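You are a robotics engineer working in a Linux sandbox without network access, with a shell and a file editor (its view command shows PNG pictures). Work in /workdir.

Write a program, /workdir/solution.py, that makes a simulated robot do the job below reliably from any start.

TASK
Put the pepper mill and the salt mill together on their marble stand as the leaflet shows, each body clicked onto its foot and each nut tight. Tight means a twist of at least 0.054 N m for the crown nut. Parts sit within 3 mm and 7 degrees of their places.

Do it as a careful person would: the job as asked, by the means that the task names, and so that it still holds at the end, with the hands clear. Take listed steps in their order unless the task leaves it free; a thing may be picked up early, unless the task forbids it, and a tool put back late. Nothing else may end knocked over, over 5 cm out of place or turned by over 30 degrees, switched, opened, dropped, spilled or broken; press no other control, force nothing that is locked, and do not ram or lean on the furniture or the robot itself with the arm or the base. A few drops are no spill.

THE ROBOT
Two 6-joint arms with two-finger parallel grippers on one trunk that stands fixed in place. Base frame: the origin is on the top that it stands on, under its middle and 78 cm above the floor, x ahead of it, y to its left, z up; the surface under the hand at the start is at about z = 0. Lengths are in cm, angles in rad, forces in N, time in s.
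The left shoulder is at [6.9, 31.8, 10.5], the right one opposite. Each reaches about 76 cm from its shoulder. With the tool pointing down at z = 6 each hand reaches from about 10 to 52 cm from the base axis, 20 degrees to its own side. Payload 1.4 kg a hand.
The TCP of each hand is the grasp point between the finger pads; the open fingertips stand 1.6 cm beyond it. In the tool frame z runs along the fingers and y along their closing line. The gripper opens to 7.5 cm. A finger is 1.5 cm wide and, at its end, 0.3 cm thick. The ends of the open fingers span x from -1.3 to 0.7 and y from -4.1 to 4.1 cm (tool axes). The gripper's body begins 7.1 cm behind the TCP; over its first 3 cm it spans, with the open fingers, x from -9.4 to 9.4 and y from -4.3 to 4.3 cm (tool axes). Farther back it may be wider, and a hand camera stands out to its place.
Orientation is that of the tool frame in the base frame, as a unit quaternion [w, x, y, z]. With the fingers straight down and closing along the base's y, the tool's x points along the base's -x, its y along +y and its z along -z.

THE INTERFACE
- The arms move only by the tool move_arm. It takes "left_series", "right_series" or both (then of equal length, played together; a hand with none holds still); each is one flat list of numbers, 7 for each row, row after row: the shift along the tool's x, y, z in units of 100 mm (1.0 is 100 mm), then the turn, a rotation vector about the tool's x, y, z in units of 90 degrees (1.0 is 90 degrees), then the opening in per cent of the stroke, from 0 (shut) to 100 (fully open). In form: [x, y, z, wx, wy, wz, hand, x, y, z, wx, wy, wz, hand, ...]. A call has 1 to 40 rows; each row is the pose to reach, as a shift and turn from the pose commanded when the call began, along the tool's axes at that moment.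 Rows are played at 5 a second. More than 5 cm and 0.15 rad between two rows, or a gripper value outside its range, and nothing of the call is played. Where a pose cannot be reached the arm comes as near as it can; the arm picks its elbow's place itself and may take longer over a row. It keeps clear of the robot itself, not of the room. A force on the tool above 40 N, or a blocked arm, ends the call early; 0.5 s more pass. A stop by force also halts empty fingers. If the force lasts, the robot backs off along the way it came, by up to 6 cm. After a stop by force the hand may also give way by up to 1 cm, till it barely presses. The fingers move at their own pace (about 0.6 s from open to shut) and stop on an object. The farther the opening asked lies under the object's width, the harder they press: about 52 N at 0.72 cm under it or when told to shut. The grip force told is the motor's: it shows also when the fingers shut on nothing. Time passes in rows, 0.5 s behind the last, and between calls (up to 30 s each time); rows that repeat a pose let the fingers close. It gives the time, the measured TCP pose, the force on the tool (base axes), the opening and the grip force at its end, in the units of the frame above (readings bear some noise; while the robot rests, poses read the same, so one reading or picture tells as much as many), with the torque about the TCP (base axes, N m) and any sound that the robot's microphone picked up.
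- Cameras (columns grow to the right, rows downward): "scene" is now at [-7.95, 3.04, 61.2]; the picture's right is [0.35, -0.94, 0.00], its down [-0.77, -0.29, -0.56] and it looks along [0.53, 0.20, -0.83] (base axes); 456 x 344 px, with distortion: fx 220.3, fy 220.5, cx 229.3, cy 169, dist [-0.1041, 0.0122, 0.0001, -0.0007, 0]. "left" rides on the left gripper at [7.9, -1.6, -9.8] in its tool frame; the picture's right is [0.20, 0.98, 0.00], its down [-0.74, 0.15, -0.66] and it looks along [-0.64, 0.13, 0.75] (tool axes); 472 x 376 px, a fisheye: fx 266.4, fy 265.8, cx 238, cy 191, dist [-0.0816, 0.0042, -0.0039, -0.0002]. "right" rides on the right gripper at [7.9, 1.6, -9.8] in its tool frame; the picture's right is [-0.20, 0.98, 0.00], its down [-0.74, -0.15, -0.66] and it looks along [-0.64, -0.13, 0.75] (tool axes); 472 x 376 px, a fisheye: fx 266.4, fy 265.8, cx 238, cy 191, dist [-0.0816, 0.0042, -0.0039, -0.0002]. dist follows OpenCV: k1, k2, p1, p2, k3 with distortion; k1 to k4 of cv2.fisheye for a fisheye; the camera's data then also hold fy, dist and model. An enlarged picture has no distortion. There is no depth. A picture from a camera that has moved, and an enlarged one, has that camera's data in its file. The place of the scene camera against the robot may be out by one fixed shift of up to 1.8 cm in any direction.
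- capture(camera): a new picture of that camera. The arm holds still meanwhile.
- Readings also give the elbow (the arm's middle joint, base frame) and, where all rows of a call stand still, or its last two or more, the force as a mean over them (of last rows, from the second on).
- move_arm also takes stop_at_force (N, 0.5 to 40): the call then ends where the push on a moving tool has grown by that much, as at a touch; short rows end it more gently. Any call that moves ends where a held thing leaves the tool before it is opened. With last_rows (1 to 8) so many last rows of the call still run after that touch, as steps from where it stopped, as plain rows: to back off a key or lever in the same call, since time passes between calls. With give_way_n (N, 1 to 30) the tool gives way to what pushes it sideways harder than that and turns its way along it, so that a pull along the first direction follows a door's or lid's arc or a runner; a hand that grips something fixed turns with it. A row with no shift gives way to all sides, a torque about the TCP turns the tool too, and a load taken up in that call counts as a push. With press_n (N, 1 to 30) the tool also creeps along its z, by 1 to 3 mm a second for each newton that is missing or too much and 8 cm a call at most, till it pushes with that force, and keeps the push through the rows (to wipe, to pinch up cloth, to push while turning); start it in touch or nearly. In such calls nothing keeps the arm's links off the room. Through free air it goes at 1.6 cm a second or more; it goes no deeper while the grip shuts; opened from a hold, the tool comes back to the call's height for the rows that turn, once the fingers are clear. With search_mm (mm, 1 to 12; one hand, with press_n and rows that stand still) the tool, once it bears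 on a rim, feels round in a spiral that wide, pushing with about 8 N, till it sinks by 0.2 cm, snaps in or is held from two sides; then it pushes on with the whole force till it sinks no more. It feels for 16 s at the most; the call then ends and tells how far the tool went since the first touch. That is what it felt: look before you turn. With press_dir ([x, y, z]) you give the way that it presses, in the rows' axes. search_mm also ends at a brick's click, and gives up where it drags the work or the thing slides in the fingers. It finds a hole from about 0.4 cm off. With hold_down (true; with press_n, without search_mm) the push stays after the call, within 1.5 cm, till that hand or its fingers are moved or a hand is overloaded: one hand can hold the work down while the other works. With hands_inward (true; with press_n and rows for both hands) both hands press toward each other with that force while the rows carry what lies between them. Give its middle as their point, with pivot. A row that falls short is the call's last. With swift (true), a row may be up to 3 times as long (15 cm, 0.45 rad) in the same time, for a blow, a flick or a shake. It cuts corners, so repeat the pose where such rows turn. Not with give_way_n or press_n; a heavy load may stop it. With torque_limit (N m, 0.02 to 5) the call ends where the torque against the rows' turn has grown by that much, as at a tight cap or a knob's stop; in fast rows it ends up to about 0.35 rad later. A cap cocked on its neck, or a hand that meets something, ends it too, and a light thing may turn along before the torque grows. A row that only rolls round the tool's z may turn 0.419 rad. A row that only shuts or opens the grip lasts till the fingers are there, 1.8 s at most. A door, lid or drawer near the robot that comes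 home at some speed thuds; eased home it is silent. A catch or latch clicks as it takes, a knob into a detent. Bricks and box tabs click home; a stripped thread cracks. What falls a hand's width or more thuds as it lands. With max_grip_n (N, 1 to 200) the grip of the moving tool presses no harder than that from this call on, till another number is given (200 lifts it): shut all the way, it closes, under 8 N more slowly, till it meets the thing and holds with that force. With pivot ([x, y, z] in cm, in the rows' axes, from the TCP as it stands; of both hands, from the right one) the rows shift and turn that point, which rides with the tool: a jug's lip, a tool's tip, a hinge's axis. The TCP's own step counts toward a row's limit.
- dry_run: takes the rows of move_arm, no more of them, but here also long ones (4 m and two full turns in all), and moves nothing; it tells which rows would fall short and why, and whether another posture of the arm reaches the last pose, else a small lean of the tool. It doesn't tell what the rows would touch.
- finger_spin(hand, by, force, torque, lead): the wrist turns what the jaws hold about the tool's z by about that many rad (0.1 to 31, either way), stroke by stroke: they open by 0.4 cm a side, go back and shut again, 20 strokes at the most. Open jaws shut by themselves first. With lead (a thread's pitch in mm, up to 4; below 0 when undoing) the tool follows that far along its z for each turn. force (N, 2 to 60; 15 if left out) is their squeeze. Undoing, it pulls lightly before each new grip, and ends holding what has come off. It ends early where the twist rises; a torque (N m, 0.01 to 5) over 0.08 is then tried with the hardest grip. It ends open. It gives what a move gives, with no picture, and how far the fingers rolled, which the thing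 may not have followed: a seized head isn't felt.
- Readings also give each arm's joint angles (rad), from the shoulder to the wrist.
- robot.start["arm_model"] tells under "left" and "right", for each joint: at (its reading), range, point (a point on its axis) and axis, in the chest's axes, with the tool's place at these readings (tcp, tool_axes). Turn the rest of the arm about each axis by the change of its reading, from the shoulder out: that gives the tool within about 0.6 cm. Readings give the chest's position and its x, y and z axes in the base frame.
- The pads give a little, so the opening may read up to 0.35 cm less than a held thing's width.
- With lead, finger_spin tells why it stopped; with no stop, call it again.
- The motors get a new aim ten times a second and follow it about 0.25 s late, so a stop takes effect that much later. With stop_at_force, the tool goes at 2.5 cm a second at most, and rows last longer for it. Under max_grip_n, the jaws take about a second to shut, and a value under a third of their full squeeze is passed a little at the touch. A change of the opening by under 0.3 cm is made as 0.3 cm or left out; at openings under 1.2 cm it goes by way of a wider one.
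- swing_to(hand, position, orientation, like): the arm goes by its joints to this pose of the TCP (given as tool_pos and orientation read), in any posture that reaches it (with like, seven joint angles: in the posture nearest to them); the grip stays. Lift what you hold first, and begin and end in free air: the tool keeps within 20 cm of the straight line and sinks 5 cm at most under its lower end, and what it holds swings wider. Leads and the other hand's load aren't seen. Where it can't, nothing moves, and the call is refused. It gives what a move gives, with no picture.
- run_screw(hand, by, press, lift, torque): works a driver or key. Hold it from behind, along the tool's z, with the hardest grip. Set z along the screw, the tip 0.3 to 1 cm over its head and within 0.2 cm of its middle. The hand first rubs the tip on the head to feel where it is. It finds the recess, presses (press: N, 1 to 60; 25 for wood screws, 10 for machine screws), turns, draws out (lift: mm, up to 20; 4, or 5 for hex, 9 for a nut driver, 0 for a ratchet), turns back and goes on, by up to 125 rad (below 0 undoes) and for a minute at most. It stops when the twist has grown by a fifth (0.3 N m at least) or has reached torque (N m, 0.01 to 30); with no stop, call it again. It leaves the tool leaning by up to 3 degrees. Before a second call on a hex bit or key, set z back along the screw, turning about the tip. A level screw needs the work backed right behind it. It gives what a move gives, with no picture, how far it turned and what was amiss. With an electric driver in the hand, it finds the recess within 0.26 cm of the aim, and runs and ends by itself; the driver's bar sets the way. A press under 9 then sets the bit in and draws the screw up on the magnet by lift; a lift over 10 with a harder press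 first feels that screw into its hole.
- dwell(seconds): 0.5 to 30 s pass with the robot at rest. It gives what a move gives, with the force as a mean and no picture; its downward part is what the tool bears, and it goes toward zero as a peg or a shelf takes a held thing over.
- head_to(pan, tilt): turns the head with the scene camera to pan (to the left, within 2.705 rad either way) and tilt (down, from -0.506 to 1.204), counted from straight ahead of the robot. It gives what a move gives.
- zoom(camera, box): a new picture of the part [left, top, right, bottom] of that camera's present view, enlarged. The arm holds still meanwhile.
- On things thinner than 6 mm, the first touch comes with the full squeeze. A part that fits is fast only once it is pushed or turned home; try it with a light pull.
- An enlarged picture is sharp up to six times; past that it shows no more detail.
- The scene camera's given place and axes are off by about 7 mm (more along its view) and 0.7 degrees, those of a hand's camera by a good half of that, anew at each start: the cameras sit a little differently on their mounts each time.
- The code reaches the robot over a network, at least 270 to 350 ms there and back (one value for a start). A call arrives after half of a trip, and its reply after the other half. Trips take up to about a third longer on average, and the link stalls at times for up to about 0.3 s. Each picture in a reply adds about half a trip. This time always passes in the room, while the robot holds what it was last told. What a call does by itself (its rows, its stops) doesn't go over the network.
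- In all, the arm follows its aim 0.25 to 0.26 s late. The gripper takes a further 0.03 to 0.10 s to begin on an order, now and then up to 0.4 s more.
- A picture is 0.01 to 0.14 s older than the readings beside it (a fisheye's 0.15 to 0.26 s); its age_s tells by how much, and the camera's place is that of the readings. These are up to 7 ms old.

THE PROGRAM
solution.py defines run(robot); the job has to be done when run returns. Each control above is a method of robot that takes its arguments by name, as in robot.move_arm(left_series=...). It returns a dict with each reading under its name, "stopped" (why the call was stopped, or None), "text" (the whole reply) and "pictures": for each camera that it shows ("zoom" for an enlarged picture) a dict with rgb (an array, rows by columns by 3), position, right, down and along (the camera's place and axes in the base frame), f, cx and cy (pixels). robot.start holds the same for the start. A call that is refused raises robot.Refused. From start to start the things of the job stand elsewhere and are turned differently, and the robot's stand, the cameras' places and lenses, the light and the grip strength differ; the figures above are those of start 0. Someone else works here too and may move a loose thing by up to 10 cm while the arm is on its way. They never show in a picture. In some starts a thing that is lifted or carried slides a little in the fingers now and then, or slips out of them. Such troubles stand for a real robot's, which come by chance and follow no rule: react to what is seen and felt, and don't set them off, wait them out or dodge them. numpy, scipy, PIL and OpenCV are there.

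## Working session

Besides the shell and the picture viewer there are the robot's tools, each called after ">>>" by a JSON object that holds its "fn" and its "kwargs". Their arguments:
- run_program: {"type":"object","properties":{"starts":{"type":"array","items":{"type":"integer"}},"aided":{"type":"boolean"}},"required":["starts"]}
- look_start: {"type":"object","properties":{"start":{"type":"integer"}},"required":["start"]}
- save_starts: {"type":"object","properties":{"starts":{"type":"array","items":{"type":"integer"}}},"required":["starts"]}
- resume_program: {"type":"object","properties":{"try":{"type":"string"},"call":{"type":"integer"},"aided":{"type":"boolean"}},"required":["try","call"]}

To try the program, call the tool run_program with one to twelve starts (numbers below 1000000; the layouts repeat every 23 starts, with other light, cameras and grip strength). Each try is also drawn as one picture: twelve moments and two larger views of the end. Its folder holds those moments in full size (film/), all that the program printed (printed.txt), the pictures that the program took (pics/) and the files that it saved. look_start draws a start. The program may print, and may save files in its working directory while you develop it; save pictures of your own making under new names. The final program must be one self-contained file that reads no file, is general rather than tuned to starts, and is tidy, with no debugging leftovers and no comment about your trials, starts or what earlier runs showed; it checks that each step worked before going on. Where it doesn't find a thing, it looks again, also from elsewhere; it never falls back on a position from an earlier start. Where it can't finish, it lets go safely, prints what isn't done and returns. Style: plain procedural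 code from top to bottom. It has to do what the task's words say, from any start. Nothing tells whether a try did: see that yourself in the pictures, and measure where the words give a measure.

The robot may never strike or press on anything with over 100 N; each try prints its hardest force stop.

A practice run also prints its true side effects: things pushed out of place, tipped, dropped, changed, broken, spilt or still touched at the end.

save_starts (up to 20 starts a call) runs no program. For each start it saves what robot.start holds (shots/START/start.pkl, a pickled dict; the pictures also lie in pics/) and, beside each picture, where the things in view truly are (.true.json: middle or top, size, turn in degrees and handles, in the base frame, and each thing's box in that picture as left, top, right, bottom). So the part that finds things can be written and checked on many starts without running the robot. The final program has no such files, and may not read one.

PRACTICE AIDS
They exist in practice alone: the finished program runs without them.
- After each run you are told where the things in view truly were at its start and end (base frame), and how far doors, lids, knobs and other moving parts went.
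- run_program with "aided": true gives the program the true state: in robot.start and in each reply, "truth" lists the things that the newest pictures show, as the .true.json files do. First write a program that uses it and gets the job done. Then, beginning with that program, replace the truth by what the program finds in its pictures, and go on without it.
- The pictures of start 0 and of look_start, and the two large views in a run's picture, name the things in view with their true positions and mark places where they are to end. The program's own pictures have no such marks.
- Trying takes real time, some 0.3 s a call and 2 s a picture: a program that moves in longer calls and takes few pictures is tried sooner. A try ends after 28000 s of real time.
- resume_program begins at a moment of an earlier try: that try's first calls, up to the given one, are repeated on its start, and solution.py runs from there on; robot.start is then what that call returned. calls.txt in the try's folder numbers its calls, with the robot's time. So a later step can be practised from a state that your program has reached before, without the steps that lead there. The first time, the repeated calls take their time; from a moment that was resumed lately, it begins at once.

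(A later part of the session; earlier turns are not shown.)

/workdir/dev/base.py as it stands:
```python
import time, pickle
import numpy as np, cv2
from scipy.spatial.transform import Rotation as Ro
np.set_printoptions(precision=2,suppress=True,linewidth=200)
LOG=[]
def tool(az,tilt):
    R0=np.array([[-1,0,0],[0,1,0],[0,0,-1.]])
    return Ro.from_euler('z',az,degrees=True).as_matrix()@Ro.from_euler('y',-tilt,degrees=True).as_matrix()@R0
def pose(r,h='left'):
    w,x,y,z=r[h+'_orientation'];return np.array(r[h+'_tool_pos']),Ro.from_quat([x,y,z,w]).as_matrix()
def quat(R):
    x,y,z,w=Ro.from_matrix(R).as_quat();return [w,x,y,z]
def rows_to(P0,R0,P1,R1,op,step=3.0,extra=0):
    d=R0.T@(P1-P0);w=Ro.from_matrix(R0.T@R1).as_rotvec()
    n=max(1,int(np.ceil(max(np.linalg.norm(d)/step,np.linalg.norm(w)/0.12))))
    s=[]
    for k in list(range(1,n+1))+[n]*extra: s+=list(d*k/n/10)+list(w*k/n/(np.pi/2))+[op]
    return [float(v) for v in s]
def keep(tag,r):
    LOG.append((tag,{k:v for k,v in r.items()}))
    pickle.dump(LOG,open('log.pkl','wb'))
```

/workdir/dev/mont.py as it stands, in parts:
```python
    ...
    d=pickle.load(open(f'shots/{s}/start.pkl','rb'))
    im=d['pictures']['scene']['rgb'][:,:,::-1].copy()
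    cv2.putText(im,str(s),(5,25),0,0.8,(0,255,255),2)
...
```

>>> {"fn": "run_program", "kwargs": {"starts": [8], "aided": true}}

```text
start 8: the program ran to its end; ended at 84 s after 71 calls; force stops 0; side effects: none; picture: runs/006_start8/film.png
truly, at the start (base frame, cm): pepper mill foot middle [35.0, 41.2, 4.6], turned -90.0 degrees; silver cone shaft middle [44.5, 33.8, 10.6], turned -90.0 degrees; silver burr ring middle [26.0, 49.7, 4.9], turned -90.0 degrees; mill spring middle [28.5, 43.7, 5.0], turned -90.0 degrees; pepper mill head middle [43.5, 49.4, 5.3], turned -90.0 degrees; salt mill foot middle [26.5, 5.7, 4.6], turned -90.0 degrees; white cone shaft middle [35.7, 5.0, 10.6], turned -90.0 degrees; white burr ring middle [26.5, 14.7, 4.9], turned -90.0 degrees; mill spring middle [28.5, 38.2, 5.0], turned -90.0 degrees; salt mill head middle [35.0, 49.4, 5.3], turned -90.0 degrees; pepper mill body middle [43.5, 41.2, 7.7], turned -90.0 degrees; crown nut middle [23.3, 43.7, 4.4], turned -90.0 degrees; salt mill body middle [43.5, 5.0, 7.7], turned -90.0 degrees; crown nut middle [23.3, 38.2, 4.4], turned -90.0 degrees; butter wrapper middle [38.0, -31.1, 3.1], its own corners [[36.8, -29.0, 3.0], [35.9, -32.3, 3.1], [39.1, -33.2, 3.1], [40.0, -29.9, 3.0]], 100% lying open; small glass bowl middle [38.1, -30.9, 2.1], turned -90.0 degrees
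truly, at the end (base frame, cm): pepper mill foot middle [35.0, 41.2, 4.6], turned -90.0 degrees; silver cone shaft middle [44.5, 33.8, 10.6], turned -90.0 degrees; silver burr ring middle [26.0, 49.7, 4.9], turned -90.0 degrees; mill spring middle [28.5, 43.7, 5.0], turned -90.0 degrees; pepper mill head middle [43.5, 49.4, 5.3], turned -90.0 degrees; salt mill foot middle [26.5, 5.7, 4.6], turned -90.0 degrees; white cone shaft middle [35.7, 5.0, 10.6], turned -90.0 degrees; white burr ring middle [26.5, 14.7, 4.9], turned -90.0 degrees; mill spring middle [28.5, 38.2, 5.0], turned -90.0 degrees; salt mill head middle [35.0, 49.4, 5.3], turned -90.0 degrees; pepper mill body middle [43.5, 41.2, 7.7], turned -90.0 degrees; crown nut middle [23.3, 43.7, 4.4], turned -90.0 degrees; salt mill body middle [43.5, 5.0, 7.7], turned -90.0 degrees; crown nut middle [23.3, 38.2, 4.4], turned -90.0 degrees; marble mill stand middle [39.5, 20.2, 4.8], turned -90.0 degrees; measuring jug middle [34.6, -8.4, 5.3], turned -65.0 degrees
```

```bash
cd /workdir; cat > dev/grid.py <<'E'
import cv2,numpy as np,sys
def grid(ims,n,out='/workdir/dev/a.png',sc=1.0,gamma=1.0):
    h=max(i.shape[0] for i in ims);w=max(i.shape[1] for i in ims)
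    ims=[cv2.copyMakeBorder(i,0,h-i.shape[0],0,w-i.shape[1],0) for i in ims]
    while len(ims)%n: ims.append(ims[0]*0)
    g=np.vstack([np.hstack(ims[i:i+n]) for i in range(0,len(ims),n)])
    if gamma!=1: g=(255*(g/255.)**gamma).astype(np.uint8)
    if sc!=1: g=cv2.resize(g,None,fx=sc,fy=sc,interpolation=cv2.INTER_CUBIC if sc>1 else cv2.INTER_AREA)
    cv2.imwrite(out,g)
if __name__=='__main__':
    grid([cv2.imread(f) for f in sys.argv[4:]],int(sys.argv[1]),sc=float(sys.argv[2]),gamma=float(sys.argv[3]))
E
ls runs/006_start8/pics/*.png | tr '\n' ' ' | sed 's#runs/006_start8/pics/##g'; python3 dev/grid.py 3 1.2 0.6 $(ls runs/006_start8/pics/*zoom.png | tail -9); python3 -c "
import pickle
L=pickle.load(open('runs/006_start8/log.pkl','rb'))
seen=set()
for t,r in L:
    for x in r.get('truth',[]):
        if x['name'] not in seen: seen.add(x['name']); 'mill' in x['name'] and 'stand' not in x['name'] or print(x)
"
```

```text
000_left.png 000_right.png 000_scene.png 001_zoom.png 002_zoom.png 003_zoom.png 004_zoom.png 005_zoom.png 006_zoom.png 007_zoom.png 008_zoom.png 012_left.png 015_left.png 017_left.png 020_left.png 022_left.png 025_left.png 027_left.png 029_left.png 032_left.png 034_left.png 037_left.png 039_left.png 042_left.png 044_left.png 046_left.png 049_left.png 051_left.png 054_left.png 056_left.png 060_zoom.png 063_zoom.png 067_zoom.png 070_right.png 074_zoom.png 075_zoom.png 079_zoom.png 080_zoom.png 084_zoom.png 085_zoom.png {'name': 'silver cone shaft', 'centre': [44.5, 33.8, 10.6], 'size': [2.2, 2.2, 14.0], 'yaw': -90.0, 'tilt': 0, 'foot_top_z': [3.7, 17.6]}
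{'name': 'silver burr ring', 'centre': [26.0, 49.7, 4.9], 'size': [3.2, 3.2, 2.6], 'yaw': -90.0, 'tilt': 0, 'foot_top_z': [3.6, 6.2]}
{'name': 'white cone shaft', 'centre': [35.7, 5.0, 10.6], 'size': [2.2, 2.2, 14.0], 'yaw': -90.0, 'tilt': 0, 'foot_top_z': [3.7, 17.6]}
{'name': 'white burr ring', 'centre': [26.5, 14.7, 4.9], 'size': [3.2, 3.2, 2.6], 'yaw': -90.0, 'tilt': 0, 'foot_top_z': [3.6, 6.2]}
{'name': 'crown nut', 'centre': [23.3, 43.7, 4.4], 'size': [1.7, 1.7, 1.6], 'yaw': -90.0, 'tilt': 0, 'foot_top_z': [3.6, 5.2]}
{'name': 'butter wrapper', 'centre': [38.0, -31.1, 3.1], 'corners': [[40.0, -29.9, 3.0], [36.8, -29.0, 3.0], [35.9, -32.3, 3.1], [39.1, -33.2, 3.1]], 'top_z': 3.2, 'own_corners': [[36.8, -29.0, 3.0], [35.9, -32.3, 3.1], [39.1, -33.2, 3.1], [40.0, -29.9, 3.0]], 'lies_open': 1.0}
{'name': 'small glass bowl', 'centre': [38.1, -30.9, 2.1], 'size': [8.7, 8.7, 4.2], 'yaw': -90.0, 'tilt': 0, 'foot_top_z': [0.0, 4.2]}
{'name': 'marble mill stand', 'centre': [39.5, 20.2, 4.8], 'size': [18.0, 9.2, 2.4], 'yaw': -90.0, 'tilt': 0, 'foot_top_z': [3.6, 6.0]}
{'name': 'bamboo block', 'centre': [34.5, 27.2, 2.4], 'size': [52.0, 27.0, 4.8], 'yaw': -90.0, 'tilt': 0, 'foot_top_z': [0.0, 4.9]}
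{'name': 'measuring jug', 'centre': [34.6, -8.4, 5.3], 'size': [16.7, 11.7, 10.5], 'yaw': -65.0, 'tilt': 0, 'foot_top_z': [0.0, 10.6]}
```

View /workdir/dev/a.png

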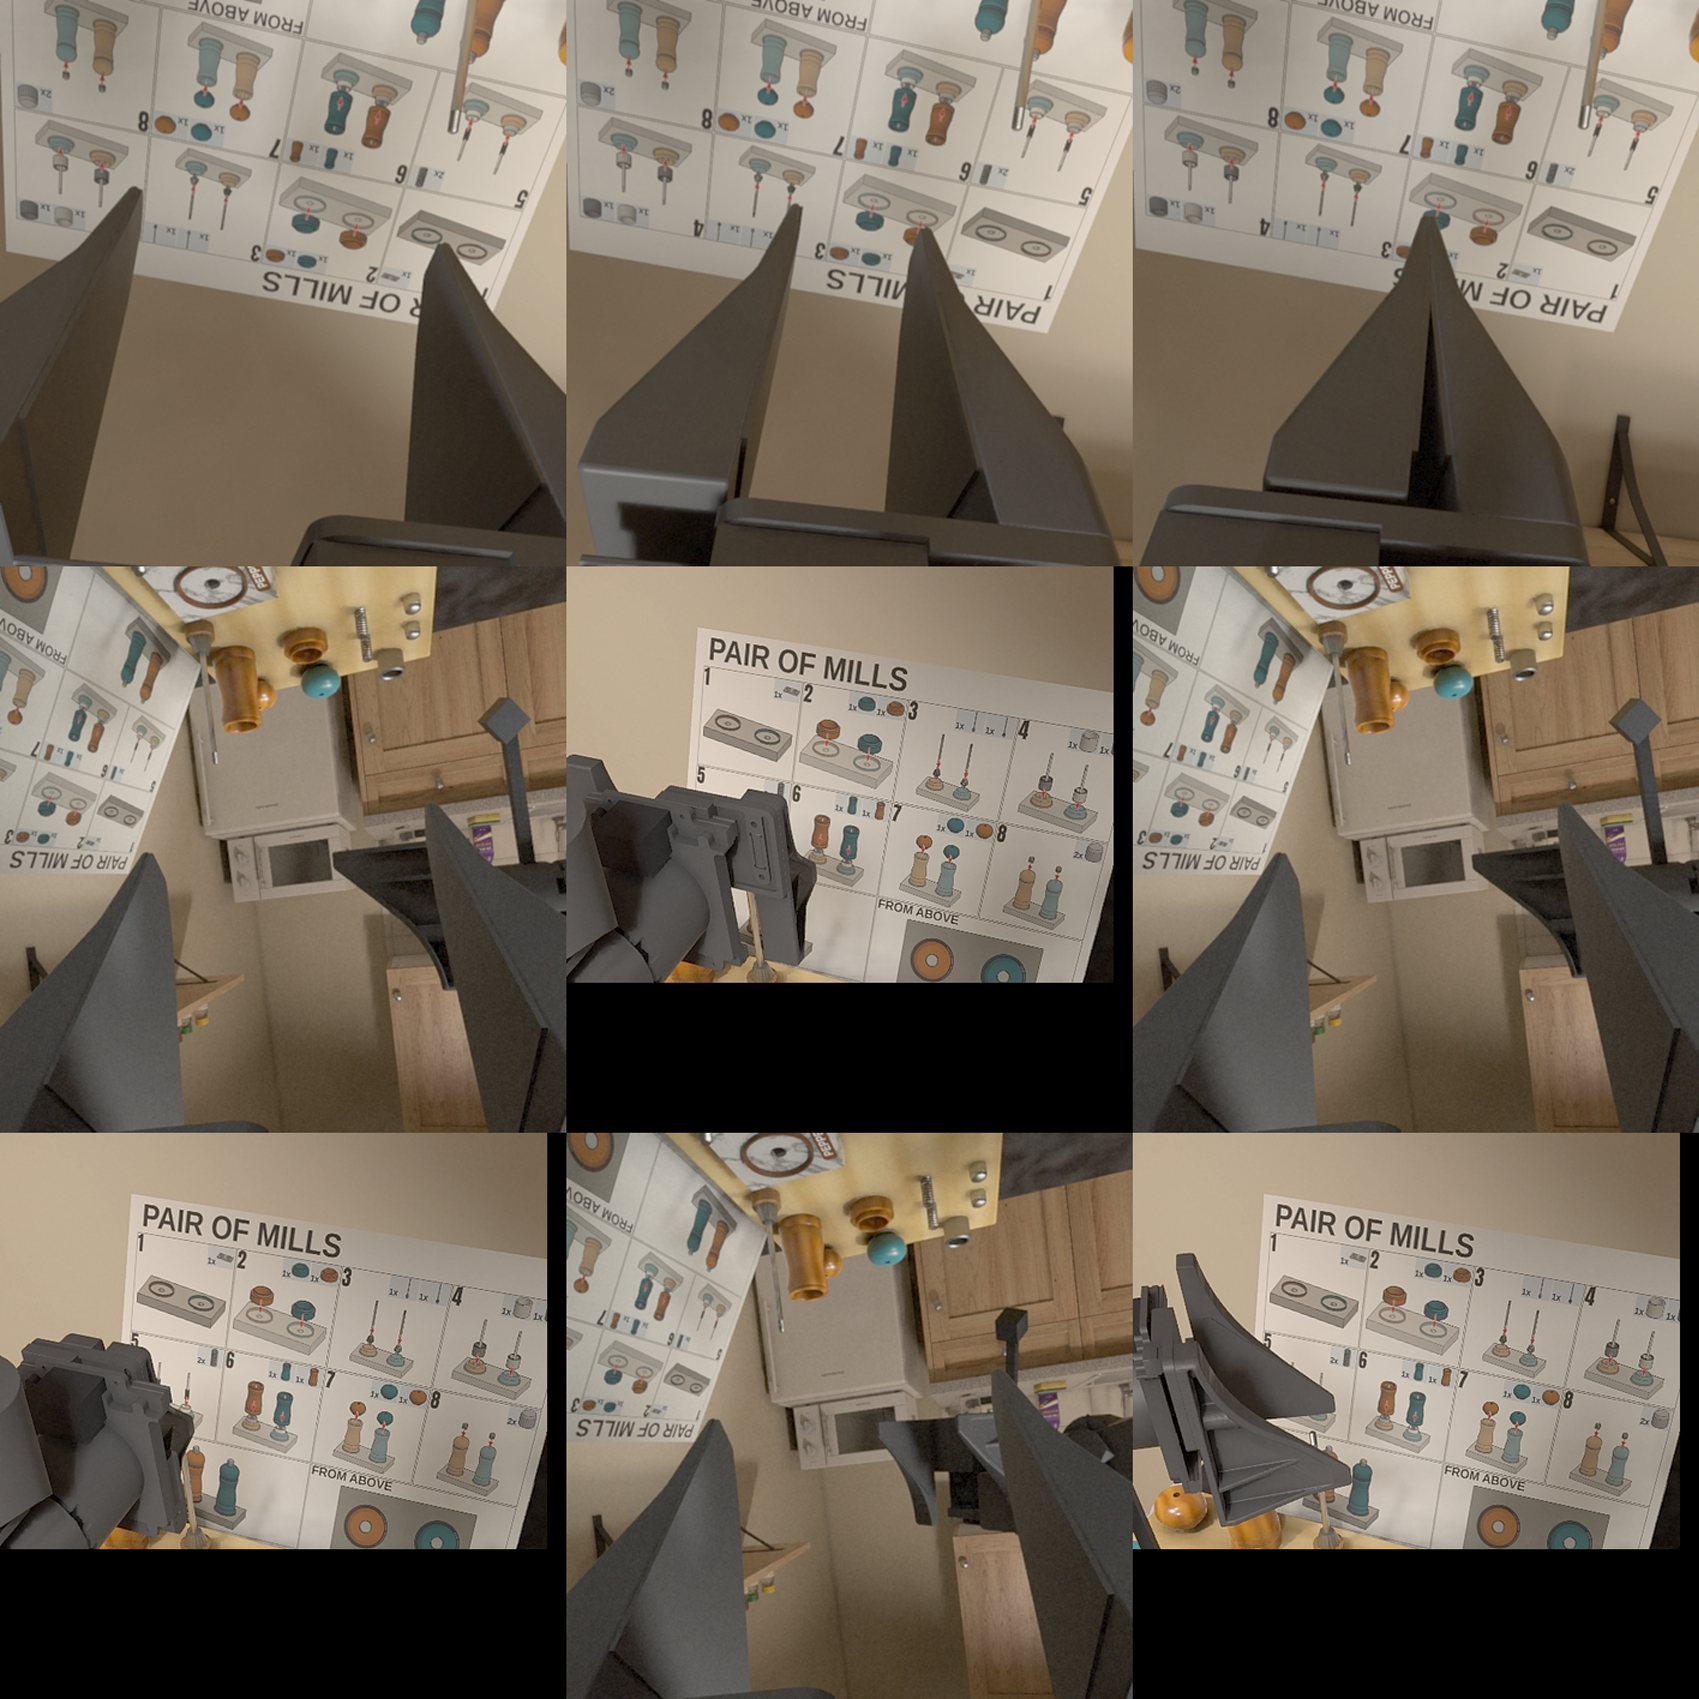

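```bash
cd /workdir
cat > dev/v0.py <<'E'
import numpy as np,cv2,pickle
from scipy.spatial.transform import Rotation as Ro
from scipy.optimize import least_squares
from scipy.ndimage import map_coordinates
np.set_printoptions(precision=2,suppress=True,linewidth=200)
def cam_of(p):
    R=np.c_[p['right'],p['down'],p['along']];U,_,V=np.linalg.svd(R)
    return dict(p,R=U@V,pos=np.array(p['position'],float))
def project(c,X):
    v=(X-c['pos'])@c['R'];x=v[:,:2]/v[:,2:]
    if c.get('model')=='fisheye':
        r=np.linalg.norm(v[:,:2],axis=1)+1e-9;th=np.arctan2(r,v[:,2]);k=c['dist']
        x=v[:,:2]*(th*(1+k[0]*th**2+k[1]*th**4+k[2]*th**6+k[3]*th**8)/r)[:,None]
    elif c.get('model')=='radial':
        r2=(x**2).sum(1);k=c['dist'];x=x*(1+k[0]*r2+k[1]*r2**2)[:,None]
    return x*[c['f'],c.get('fy',c['f'])]+[c['cx'],c['cy']]
def moved(c,d):
    return dict(c,pos=c['pos']+d[:3],R=Ro.from_rotvec(d[3:6]).as_matrix()@c['R'])
def ortho(c,x0,x1,y0,y1,z,res=0.025):
    xs=np.arange(x1,x0,-res);ys=np.arange(y1,y0,-res)
    X=np.stack(np.broadcast_arrays(xs[:,None],ys[None,:],z),-1).reshape(-1,3)
    uv=project(c,X).reshape(len(xs),len(ys),2).astype(np.float32)
    return cv2.remap(np.ascontiguousarray(c['rgb'][:,:,::-1]),uv[...,0],uv[...,1],cv2.INTER_CUBIC)
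E
python3 - <<'E'
import sys;sys.path.insert(0,'dev')
from v0 import *;from grid import grid
L=pickle.load(open('runs/006_start8/log.pkl','rb'))
sc=[cam_of(r['pictures']['zoom']) for t,r in L if t=='scene']
lf=[cam_of(r['pictures']['left']) for t,r in L if t=='left' and 'left' in r['pictures']]
ims=[ortho(sc[0],30,49,8,32,5.6,0.055)]+[ortho(c,30,49,8,32,5.6,0.055) for c in lf]
for i,im in enumerate(ims):
    cv2.rectangle(im,(int((32-29.2)/.055),int((49-44.1)/.055)),(int((32-11.2)/.055),int((49-34.9)/.055)),(0,0,255));cv2.putText(im,str(i-1),(5,25),0,0.8,(0,255,255),2)
grid(ims[:12],4)
E
```

```text
(no output)
```

View /workdir/dev/a.png

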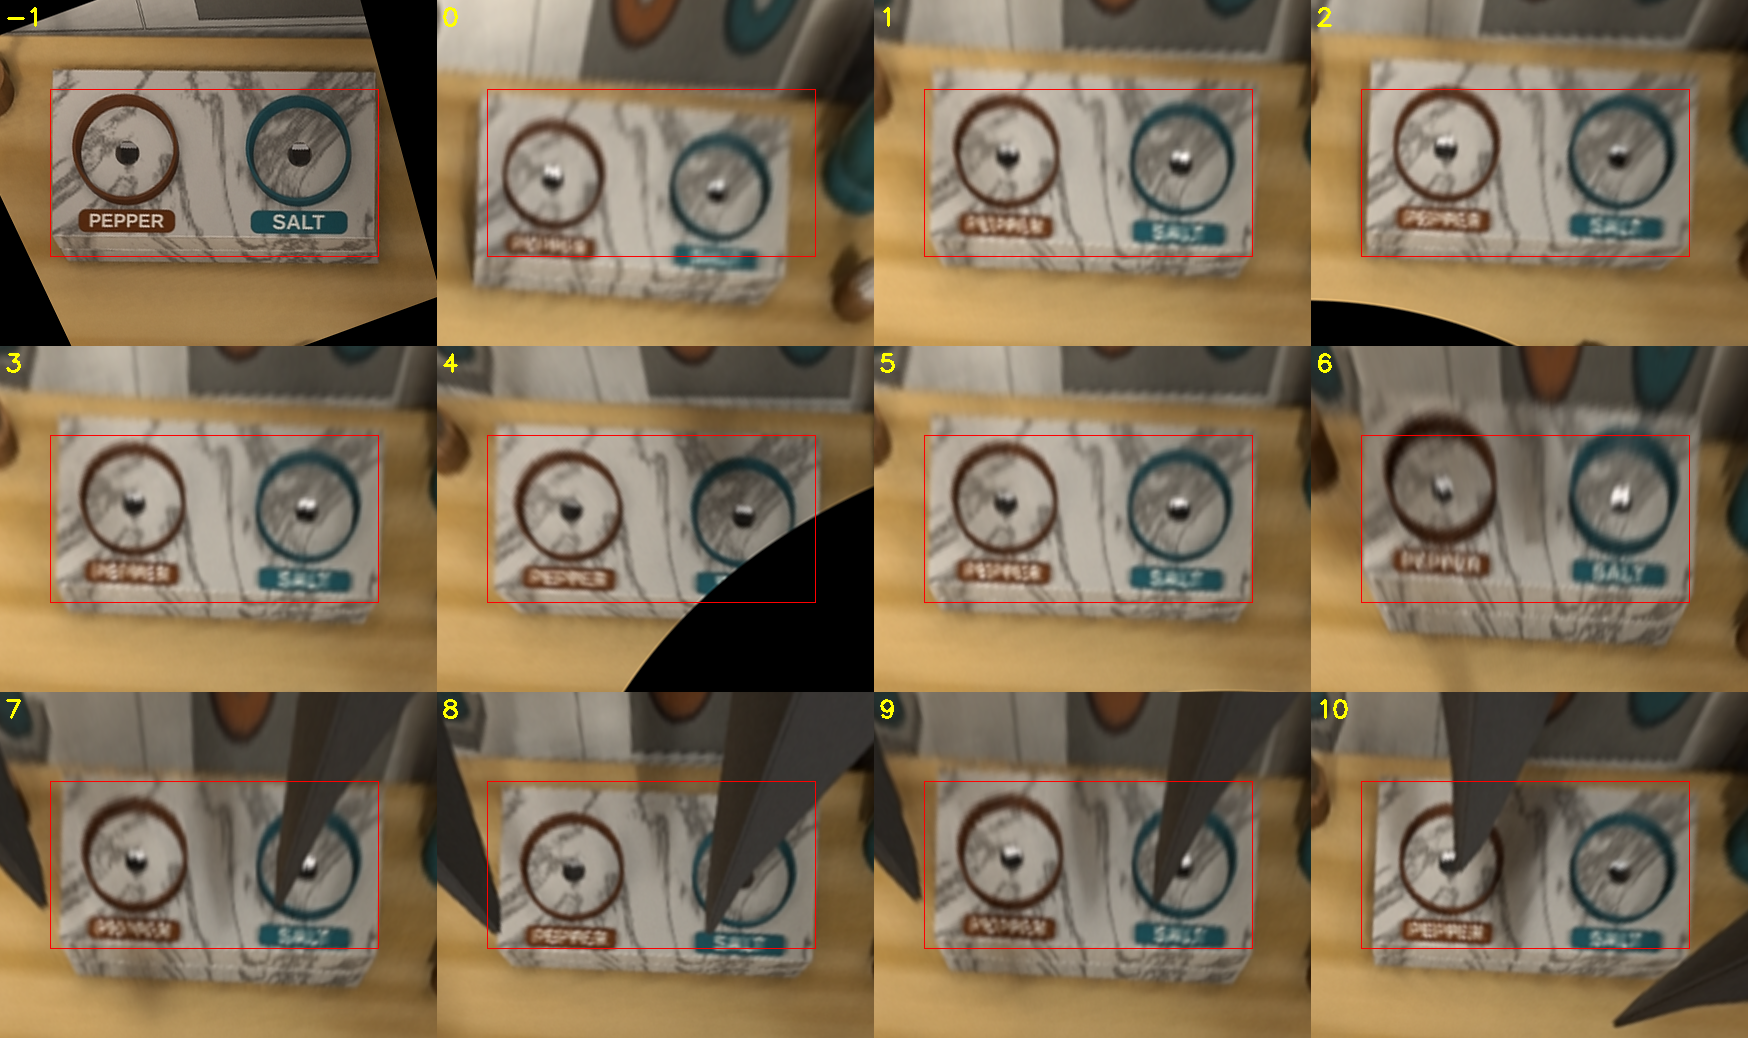

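```bash
cd /workdir; cat > dev/v1.py <<'E'
from v0 import *
from scipy.spatial import ConvexHull
UP=np.array([0,0,1.])
def unit(v): return v/(np.linalg.norm(v,axis=-1,keepdims=True)+1e-12)
def prep(c):
    if 'img' not in c: c['img']=cv2.GaussianBlur(np.sqrt(c['rgb'].astype(np.float32)/255+0.02),(0,0),0.6)
    return c
def lathe_edges(prof,pos,axis,eye,step=0.15,counts=None):
    """prof: closed polygon (r,z), counter-clockwise."""
    prof=np.asarray(prof,float)
    e=eye-pos;h=e@axis;a=e-h*axis;D=np.linalg.norm(a);a=a/D;B=np.array([a,np.cross(axis,a),axis])
    d=np.roll(prof,-1,0)-prof;ln=np.linalg.norm(d,axis=1);nr=np.c_[d[:,1],-d[:,0]]/(ln[:,None]+1e-9)
    P=[];T=[];M=[];cnt=[]
    for i,(r,z) in enumerate(prof):
        n,m=counts[i] if counts else (int(2*np.pi*r/step),int(np.ceil(ln[i]/step)))
        cnt.append((n,m))
        if n:
            ph=(np.arange(n)+.5)*2*np.pi/n;c,s=np.cos(ph),np.sin(ph)
            f0,f1=[(q[0]*(D*c-r)+q[1]*(h-z))>0 for q in (nr[i-1],nr[i])]
            P.append(np.c_[r*c,r*s,z+0*c]);T.append(np.c_[-s,c,0*c]);M.append((f0^f1)|((f0&f1)&(nr[i-1]@nr[i]<0.6)))
        k=(r-nr[i,1]*(h-z)/(nr[i,0]+1e-9))/D;ok=abs(k)<1 and nr[i,0]>0;k=np.clip(k,-1,1)
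        for sg in (1,-1):
            rz=prof[i]+((np.arange(m)+.5)/m)[:,None]*d[i];s=sg*np.sqrt(1-k*k)
            P.append(np.c_[rz[:,0]*k,rz[:,0]*s,rz[:,1]]);T.append(np.tile(unit(np.array([d[i,0]*k,d[i,0]*s,d[i,1]])),(m,1)));M.append(np.full(m,ok))
    return np.vstack(P)@B+pos,np.vstack(T)@B,np.concatenate(M),cnt
def lathe_hides(prof,pos,axis,X,eye,eps=0.08):
    prof=np.asarray(prof,float);o=X-pos;v=unit(eye-X);oz=o@axis;vz=v@axis;o=o-oz[:,None]*axis;v=v-vz[:,None]*axis
    oo,ov,vv=(o*o).sum(1)[:,None],(o*v).sum(1)[:,None],(v*v).sum(1)[:,None];oz=oz[:,None];vz=vz[:,None]
    p=prof-[0.015,0];q=np.roll(p,-1,0);dz=q[:,1]-p[:,1];dz=np.where(abs(dz)<1e-3,1e-3,dz);k=(q[:,0]-p[:,0])/dz
    r0=p[:,0]+k*(oz-p[:,1]);rv=k*vz
    A=vv-rv**2;Bq=ov-r0*rv;C=oo-r0**2;disc=Bq**2-A*C;s=np.sqrt(np.maximum(disc,0));hit=np.zeros(len(X),bool)
    for sg in (1,-1):
        t=(-Bq+sg*s)/(A+1e-12);u=(oz+t*vz-p[:,1])/dz
        hit|=((disc>0)&(t>eps)&(u>=0)&(u<=1)&(t<np.linalg.norm(eye-X,axis=1)[:,None])).any(1)
    return hit
def hull_hides(eq,X,eye):
    a=X@eq[:,:3].T+eq[:,3];b=(eye-X)@eq[:,:3].T;t=-a/(b+1e-12)
    lo=np.where(b<0,t,0).max(1).clip(0);hi=np.where(b>=0,t,1).min(1).clip(None,1)
    return lo<hi
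def line(a,b,n):
    a,b=np.array(a,float),np.array(b,float);return a+((np.arange(n)+.5)/n)[:,None]*(b-a),np.tile(unit(b-a),(n,1))
def image_edges(c,X,T):
    p=project(c,X);t=unit(project(c,X+0.01*T)-p);return p,np.c_[-t[:,1],t[:,0]]
def inside(c,p,m=3):
    h,w=c['rgb'].shape[:2];ok=(p[:,0]>m)&(p[:,1]>m)&(p[:,0]<w-1-m)&(p[:,1]<h-1-m)
    if c.get('model')=='fisheye': ok&=np.linalg.norm(p-[c['cx'],c['cy']],axis=1)<225
    return ok
def strips(c,p,n,w):
    s=np.arange(-w-1,w+1.01,0.5);t=np.c_[n[:,1],-n[:,0]];v=0
    for k in (-1,0,1):
        q=(p[:,None]+s[None,:,None]*n[:,None]+k*t[:,None]).astype(np.float32)
        v=v+cv2.remap(c['img'],q[...,0],q[...,1],cv2.INTER_LINEAR,borderMode=cv2.BORDER_REPLICATE)/3
    return s[1:-1],np.linalg.norm(v[:,2:]-v[:,:-2],axis=2)
def seek(c,p,n,w):
    s,g=strips(c,p,n,w);mid=g[:,1:-1];peak=(mid>=g[:,2:])&(mid>g[:,:-2])
    sc=peak*np.minimum(mid,0.12)*np.exp(-0.5*(s[1:-1]/(0.6*w))**2);k=sc.argmax(1)+1;i=np.arange(len(p))
    a,b,d=g[i,k-1],g[i,k],g[i,k+1];off=s[k]+0.25*(a-d)/np.minimum(a-2*b+d,-1e-6)
    return off,np.clip(b/0.05,0,1)*(sc.max(1)>0)
def fit(build,x0,sigma,widths,verbose=False):
    x=np.array(x0,float);prior=x.copy();sigma=np.array(sigma,float)
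    for w in widths:
        obs=[]
        for c,X,T,M in build(x,True):
            p,n=image_edges(c,X,T);M=M&inside(c,p);off,wt=seek(c,p[M],n[M],w) if M.any() else (np.zeros(0),np.zeros(0))
            obs.append((M,p[M]+off[:,None]*n[M],n[M],wt))
        res=lambda x:np.concatenate([((project(c,X[M])-q)*n).sum(1) for (c,X,T,_),(M,q,n,wt) in zip(build(x,False),obs)])
        r=res(x);J=np.array([(res(x+1e-3*sigma[k]*np.eye(len(x))[k])-r)/1e-3 for k in range(len(x))]).T
        wt=np.concatenate([o[3] for o in obs]);d=np.zeros(len(x));s=max(0.5,0.3*w)
        for _ in range(6):
            W=wt/(1+((r+J@d)/s)**2)**2/(2*s)**2;H=J.T@(J*W[:,None])+np.eye(len(x))
            d=-np.linalg.solve(H,J.T@(W*r)+(x-prior)/sigma)
        x=x+d*sigma;e=r+J@d
        if verbose: print(w,len(r),np.median(abs(e)),(wt*(abs(e)<1)).mean())
    return x,(wt*(abs(e)<1)).mean(),np.linalg.inv(H)*np.outer(sigma,sigma)
def shift_search(c,X,T,M,reach):
    p,n=image_edges(c,X[M],T[M]);gx=cv2.Sobel(c['img'],-1,1,0)/4;gy=cv2.Sobel(c['img'],-1,0,1)/4
    b=np.round(np.arctan2(n[:,1],n[:,0])/(np.pi/8)).astype(int)%8;H,W=gx.shape[:2];S=np.zeros((2*reach+1,)*2,np.float32);pad=2*reach+2
    for k in range(8):
        a=k*np.pi/8;g=np.linalg.norm(gx*np.cos(a)+gy*np.sin(a),axis=2)-0.7*np.linalg.norm(gy*np.cos(a)-gx*np.sin(a),axis=2)
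        g=np.pad(cv2.GaussianBlur(np.clip(g,0,0.12).astype(np.float32),(0,0),1.5),pad)
        for u,v in np.round(p[b==k]).astype(int):
            if -reach<=u<W+reach and -reach<=v<H+reach: S+=g[v+pad-reach:v+pad+reach+1,u+pad-reach:u+pad+reach+1]
    v,u=np.unravel_index(S.argmax(),S.shape);return np.array([u-reach,v-reach],float),S.max()/len(p)
def overlay(c,X,M,sc=2,col=(0,255,0),im=None):
    if im is None: im=cv2.resize(np.ascontiguousarray((255*(c['rgb'][:,:,::-1]/255.)**0.7).astype(np.uint8)),None,fx=sc,fy=sc,interpolation=cv2.INTER_CUBIC)
    for u,v in np.round((project(c,X[M])+0.5)*sc-0.5).astype(int):
        if 0<=u<im.shape[1]-1 and 0<=v<im.shape[0]-1: im[v:v+2,u:u+2]=col
    return im
def finger_hulls(P,R,width):
    out=[]
    for sg in (1,-1):
        for pts in ([(x,y,z) for z,xs,ys in ((1.75,(0.6,-0.7),(-.1,.45)),(-2,(0.9,-3.0),(-.1,1.4))) for x in xs for y in ys],
                    [(x,y,z) for z,xs,ys in ((-2,(0.9,-3.0),(-.1,1.4)),(-7.2,(1.2,-9.5),(-.1,3.2))) for x in xs for y in ys]):
            pts=np.array(pts);pts[:,1]=sg*(pts[:,1]+width/2);out.append(ConvexHull(pts@R.T+P).equations)
    return out
def pose(r,h='left'):
    w,x,y,z=r[h+'_orientation'];return np.array(r[h+'_tool_pos']),Ro.from_quat([x,y,z,w]).as_matrix()
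E
cat > dev/cal0.py <<'E'
from v1 import *;from grid import grid
L=pickle.load(open('/workdir/runs/006_start8/log.pkl','rb'))
views=[]
for t,r in L:
    if t=='m': last=r
    if t=='left' and 'left' in r['pictures']:
        c=prep(cam_of(r['pictures']['left']));c['read']=last;views.append(c)
views=views[:18]
sc=prep(cam_of(L[0][1]['pictures']['zoom']))
G=np.array([5.6,0.25,4.75,2.9,2.6,0.67,-3.6,2.6,0.62])  # top, seat dx, seat dy, rout, rin, rhole, label x, label half len, half width
C=np.array([39.5,20.2,0])
def stand(c,G,vis):
    top,sx,sy,ro,ri,rh,lx,ll,lw=G;P=[];T=[];M=[]
    def add(a,b,n,ok=True):
        p,t=line(a,b,n);P.append(p+C);T.append(t);M.append(np.full(n,ok))
    e=c['pos']-C
    for s in (1,-1):
        f=s*e[0]>4.6; add([4.6*s,-9,3.6 if f else top],[4.6*s,9,3.6 if f else top],60)
        f=s*e[1]>9; add([-4.6,9*s,3.6 if f else top],[4.6,9*s,3.6 if f else top],30)
        for k in (1,-1):
            add([lx+k*lw,s*sy-ll+.4,top],[lx+k*lw,s*sy+ll-.4,top],14);add([lx-.3,s*sy+k*ll,top],[lx+.3,s*sy+k*ll,top],3)
        prof=[(ri,top),(ro,top),(ro,6.0),(ri,6.0)]
        p,t,m,_=lathe_edges(prof,C+[sx,s*sy,0],UP,c['pos'],counts=[(70,0)]*4)
        if vis:
            m&=~lathe_hides(prof,C+[sx,s*sy,0],UP,p,c['pos'])
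            d=(p-C-[sx,s*sy,0])[:,:2];face=(d*(c['pos']-p)[:,:2]).sum(1)>0
            m&=np.r_[~face[:70],face[70:140],~face[140:210],face[210:]]
        P.append(p);T.append(t);M.append(m)
    P,T,M=np.vstack(P),np.vstack(T),np.concatenate(M)
    if vis and 'read' in c:
        P0,R0=pose(c['read']);c0=cam_of(c);Q=c['R']@c0['R'].T
        for eq in finger_hulls(c['pos']+Q@(P0-c0['pos']),Q@R0,7.5): M&=~hull_hides(eq,P,c['pos'])
    return c,P,T,M
def coarse(c):
    d,s=shift_search(*stand(c,G,True),25)
    return moved(c,np.r_[0,0,0,c['R']@np.array([d[1],-d[0],0])/c['f']])
if __name__=='__main__':
    cs=[]
    for c in views+[sc]:
        c1=coarse(c)
        x,q,cov=fit(lambda x,v:[stand(moved(c1,x),G,v)],np.zeros(6),[1,1,1,.05,.05,.05],[6,5,4,3,2,2]);cs.append(moved(c1,x));print(round(q,2),end=' ')
    for it in range(4):
        def b(x,v): return [stand(moved(c,x[9+6*i:15+6*i]),x[:9],v) for i,c in enumerate(cs)]
        x,q,cov=fit(b,np.r_[G,np.zeros(6*len(cs))],np.r_[[.1]*9,[1,1,1,.05,.05,.05]*len(cs)],[2]) 
        G=x[:9];cs=[moved(c,x[9+6*i:15+6*i]) for i,c in enumerate(cs)];print(np.round(G,3).tolist(),q)
    for c,c0 in zip(cs,views):
        P0,R0=pose(c0['read']);Q=c['R']@c0['R'].T;tcp=c['pos']+Q@(P0-c0['pos'])
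        print(np.array(c0['read']['left_joint angles']),'dcam',c['pos']-c0['pos'],'dtcp',tcp-P0,'rot(tool)',np.degrees(R0.T@Ro.from_matrix(Q).as_rotvec()))
    pickle.dump([(c['pos'],c['R'],c0['pos'],c0['R'],c0['read']) for c,c0 in zip(cs,views)],open('/workdir/dev/cal8.pkl','wb'))
    grid([overlay(*[stand(cs[i],G,True)[k] for k in (0,1,3)]) for i in (6,8,11,18)],2)
E
cd dev; time python3 cal0.py
```

```text
0.78 0.68 0.7 0.67 0.7 0.68 0.6 0.64 0.65 0.64 0.68 0.65 0.69 0.7 0.71 0.69 0.96 0.65 0.44 [5.712, 0.043, 4.806, 2.884, 2.611, 0.67, -3.735, 2.57, 0.63] 0.8259592
[5.672, -0.071, 4.803, 2.877, 2.652, 0.67, -3.837, 2.561, 0.637] 0.9106308
[5.663, -0.094, 4.801, 2.875, 2.666, 0.67, -3.86, 2.56, 0.639] 0.9199123
[5.66, -0.097, 4.799, 2.874, 2.669, 0.67, -3.862, 2.56, 0.64] 0.9200037
[-0.31 -0.5   0.    1.75  1.38  1.49 -0.13] dcam [-0.8  -0.85  1.05] dtcp [-1.   -0.52  0.84] rot(tool) [ 0.21  0.79 -2.88]
[ 0.39 -0.31  0.    1.75  1.24  1.75  0.33] dcam [-0.69 -0.03  0.54] dtcp [-0.81  0.23  0.35] rot(tool) [-0.    0.83 -1.93]
[ 0.22 -0.36  0.    1.79  1.16  1.32 -0.39] dcam [-0.96  0.05  0.39] dtcp [-0.85  0.31  0.25] rot(tool) [ 0.28  0.46 -2.27]
[ 0.38 -0.31  0.    1.75  1.2   1.74  0.31] dcam [-0.7   0.02  0.53] dtcp [-0.8   0.28  0.36] rot(tool) [-0.02  0.68 -1.89]
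[ 0.54 -0.18  0.    1.65  1.45  2.13  1.15] dcam [-0.44 -0.03  0.48] dtcp [-0.7   0.15  0.36] rot(tool) [-0.48  0.52 -1.62]
[ 0.4  -0.28  0.    1.71  1.24  1.78  0.36] dcam [-0.73 -0.13  0.51] dtcp [-0.85  0.14  0.35] rot(tool) [-0.1   0.68 -1.83]
[ 0.47 -0.58  0.    2.31  0.72  1.89  0.36] dcam [-0.74 -0.02  0.31] dtcp [-0.83  0.25  0.03] rot(tool) [-0.22  1.14 -1.81]
[ 0.35 -0.23  0.    1.98  1.05  1.7   0.34] dcam [-0.38 -0.11  0.7 ] dtcp [-0.54  0.16  0.53] rot(tool) [-0.03  0.82 -1.98]
[0.26 0.18 0.   1.57 1.37 1.59 0.27] dcam [-0.1  -0.2   0.66] dtcp [-0.16  0.1   0.66] rot(tool) [ 0.11 -0.06 -2.27]
[ 0.33 -0.21  0.    1.95  1.09  1.67  0.3 ] dcam [-0.41  0.04  0.71] dtcp [-0.58  0.28  0.51] rot(tool) [ 0.25  0.95 -2.12]
[ 0.33 -0.04  0.    1.8   1.22  1.51 -0.43] dcam [-0.52  0.04  0.65] dtcp [-0.38  0.35  0.59] rot(tool) [ 0.24  0.29 -2.64]
[ 0.27 -0.04  0.    1.8   1.29  1.71  1.02] dcam [-0.08 -0.09  0.77] dtcp [-0.37  0.01  0.66] rot(tool) [-0.11  0.61 -1.88]
[ 0.77 -0.14  0.    1.62  1.29  1.74  0.41] dcam [-0.54  0.2   0.45] dtcp [-0.56  0.61  0.28] rot(tool) [-0.64  0.8  -2.03]
[ 0.4  -0.39  0.    1.84  1.27  1.6   0.06] dcam [-0.68  0.05  0.54] dtcp [-0.72  0.33  0.38] rot(tool) [ 0.13  0.71 -2.1 ]
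[-0.28 -0.41  0.    1.86  1.32  1.34 -0.56] dcam [-0.73 -0.38  0.72] dtcp [-0.73 -0.13  0.63] rot(tool) [ 0.87  0.18 -2.78]
[ 0.38 -0.41  0.    1.86  1.26  1.57  0.01] dcam [-0.68  0.19  0.47] dtcp [-0.7   0.41  0.34] rot(tool) [ 0.42  0.47 -2.01]
[ 0.32 -0.21  0.    1.45  1.28  1.64  0.1 ] dcam [-1.18 -0.13  0.28] dtcp [-1.18  0.07  0.23] rot(tool) [ 0.18  0.11 -1.62]
[ 0.43 -0.42  0.    2.08  1.16  1.65  0.23] dcam [-0.45 -0.03  0.66] dtcp [-0.56  0.3   0.48] rot(tool) [ 0.    0.88 -2.27]
real	0m31.524s
user	0m31.199s
sys	0m0.781s
```

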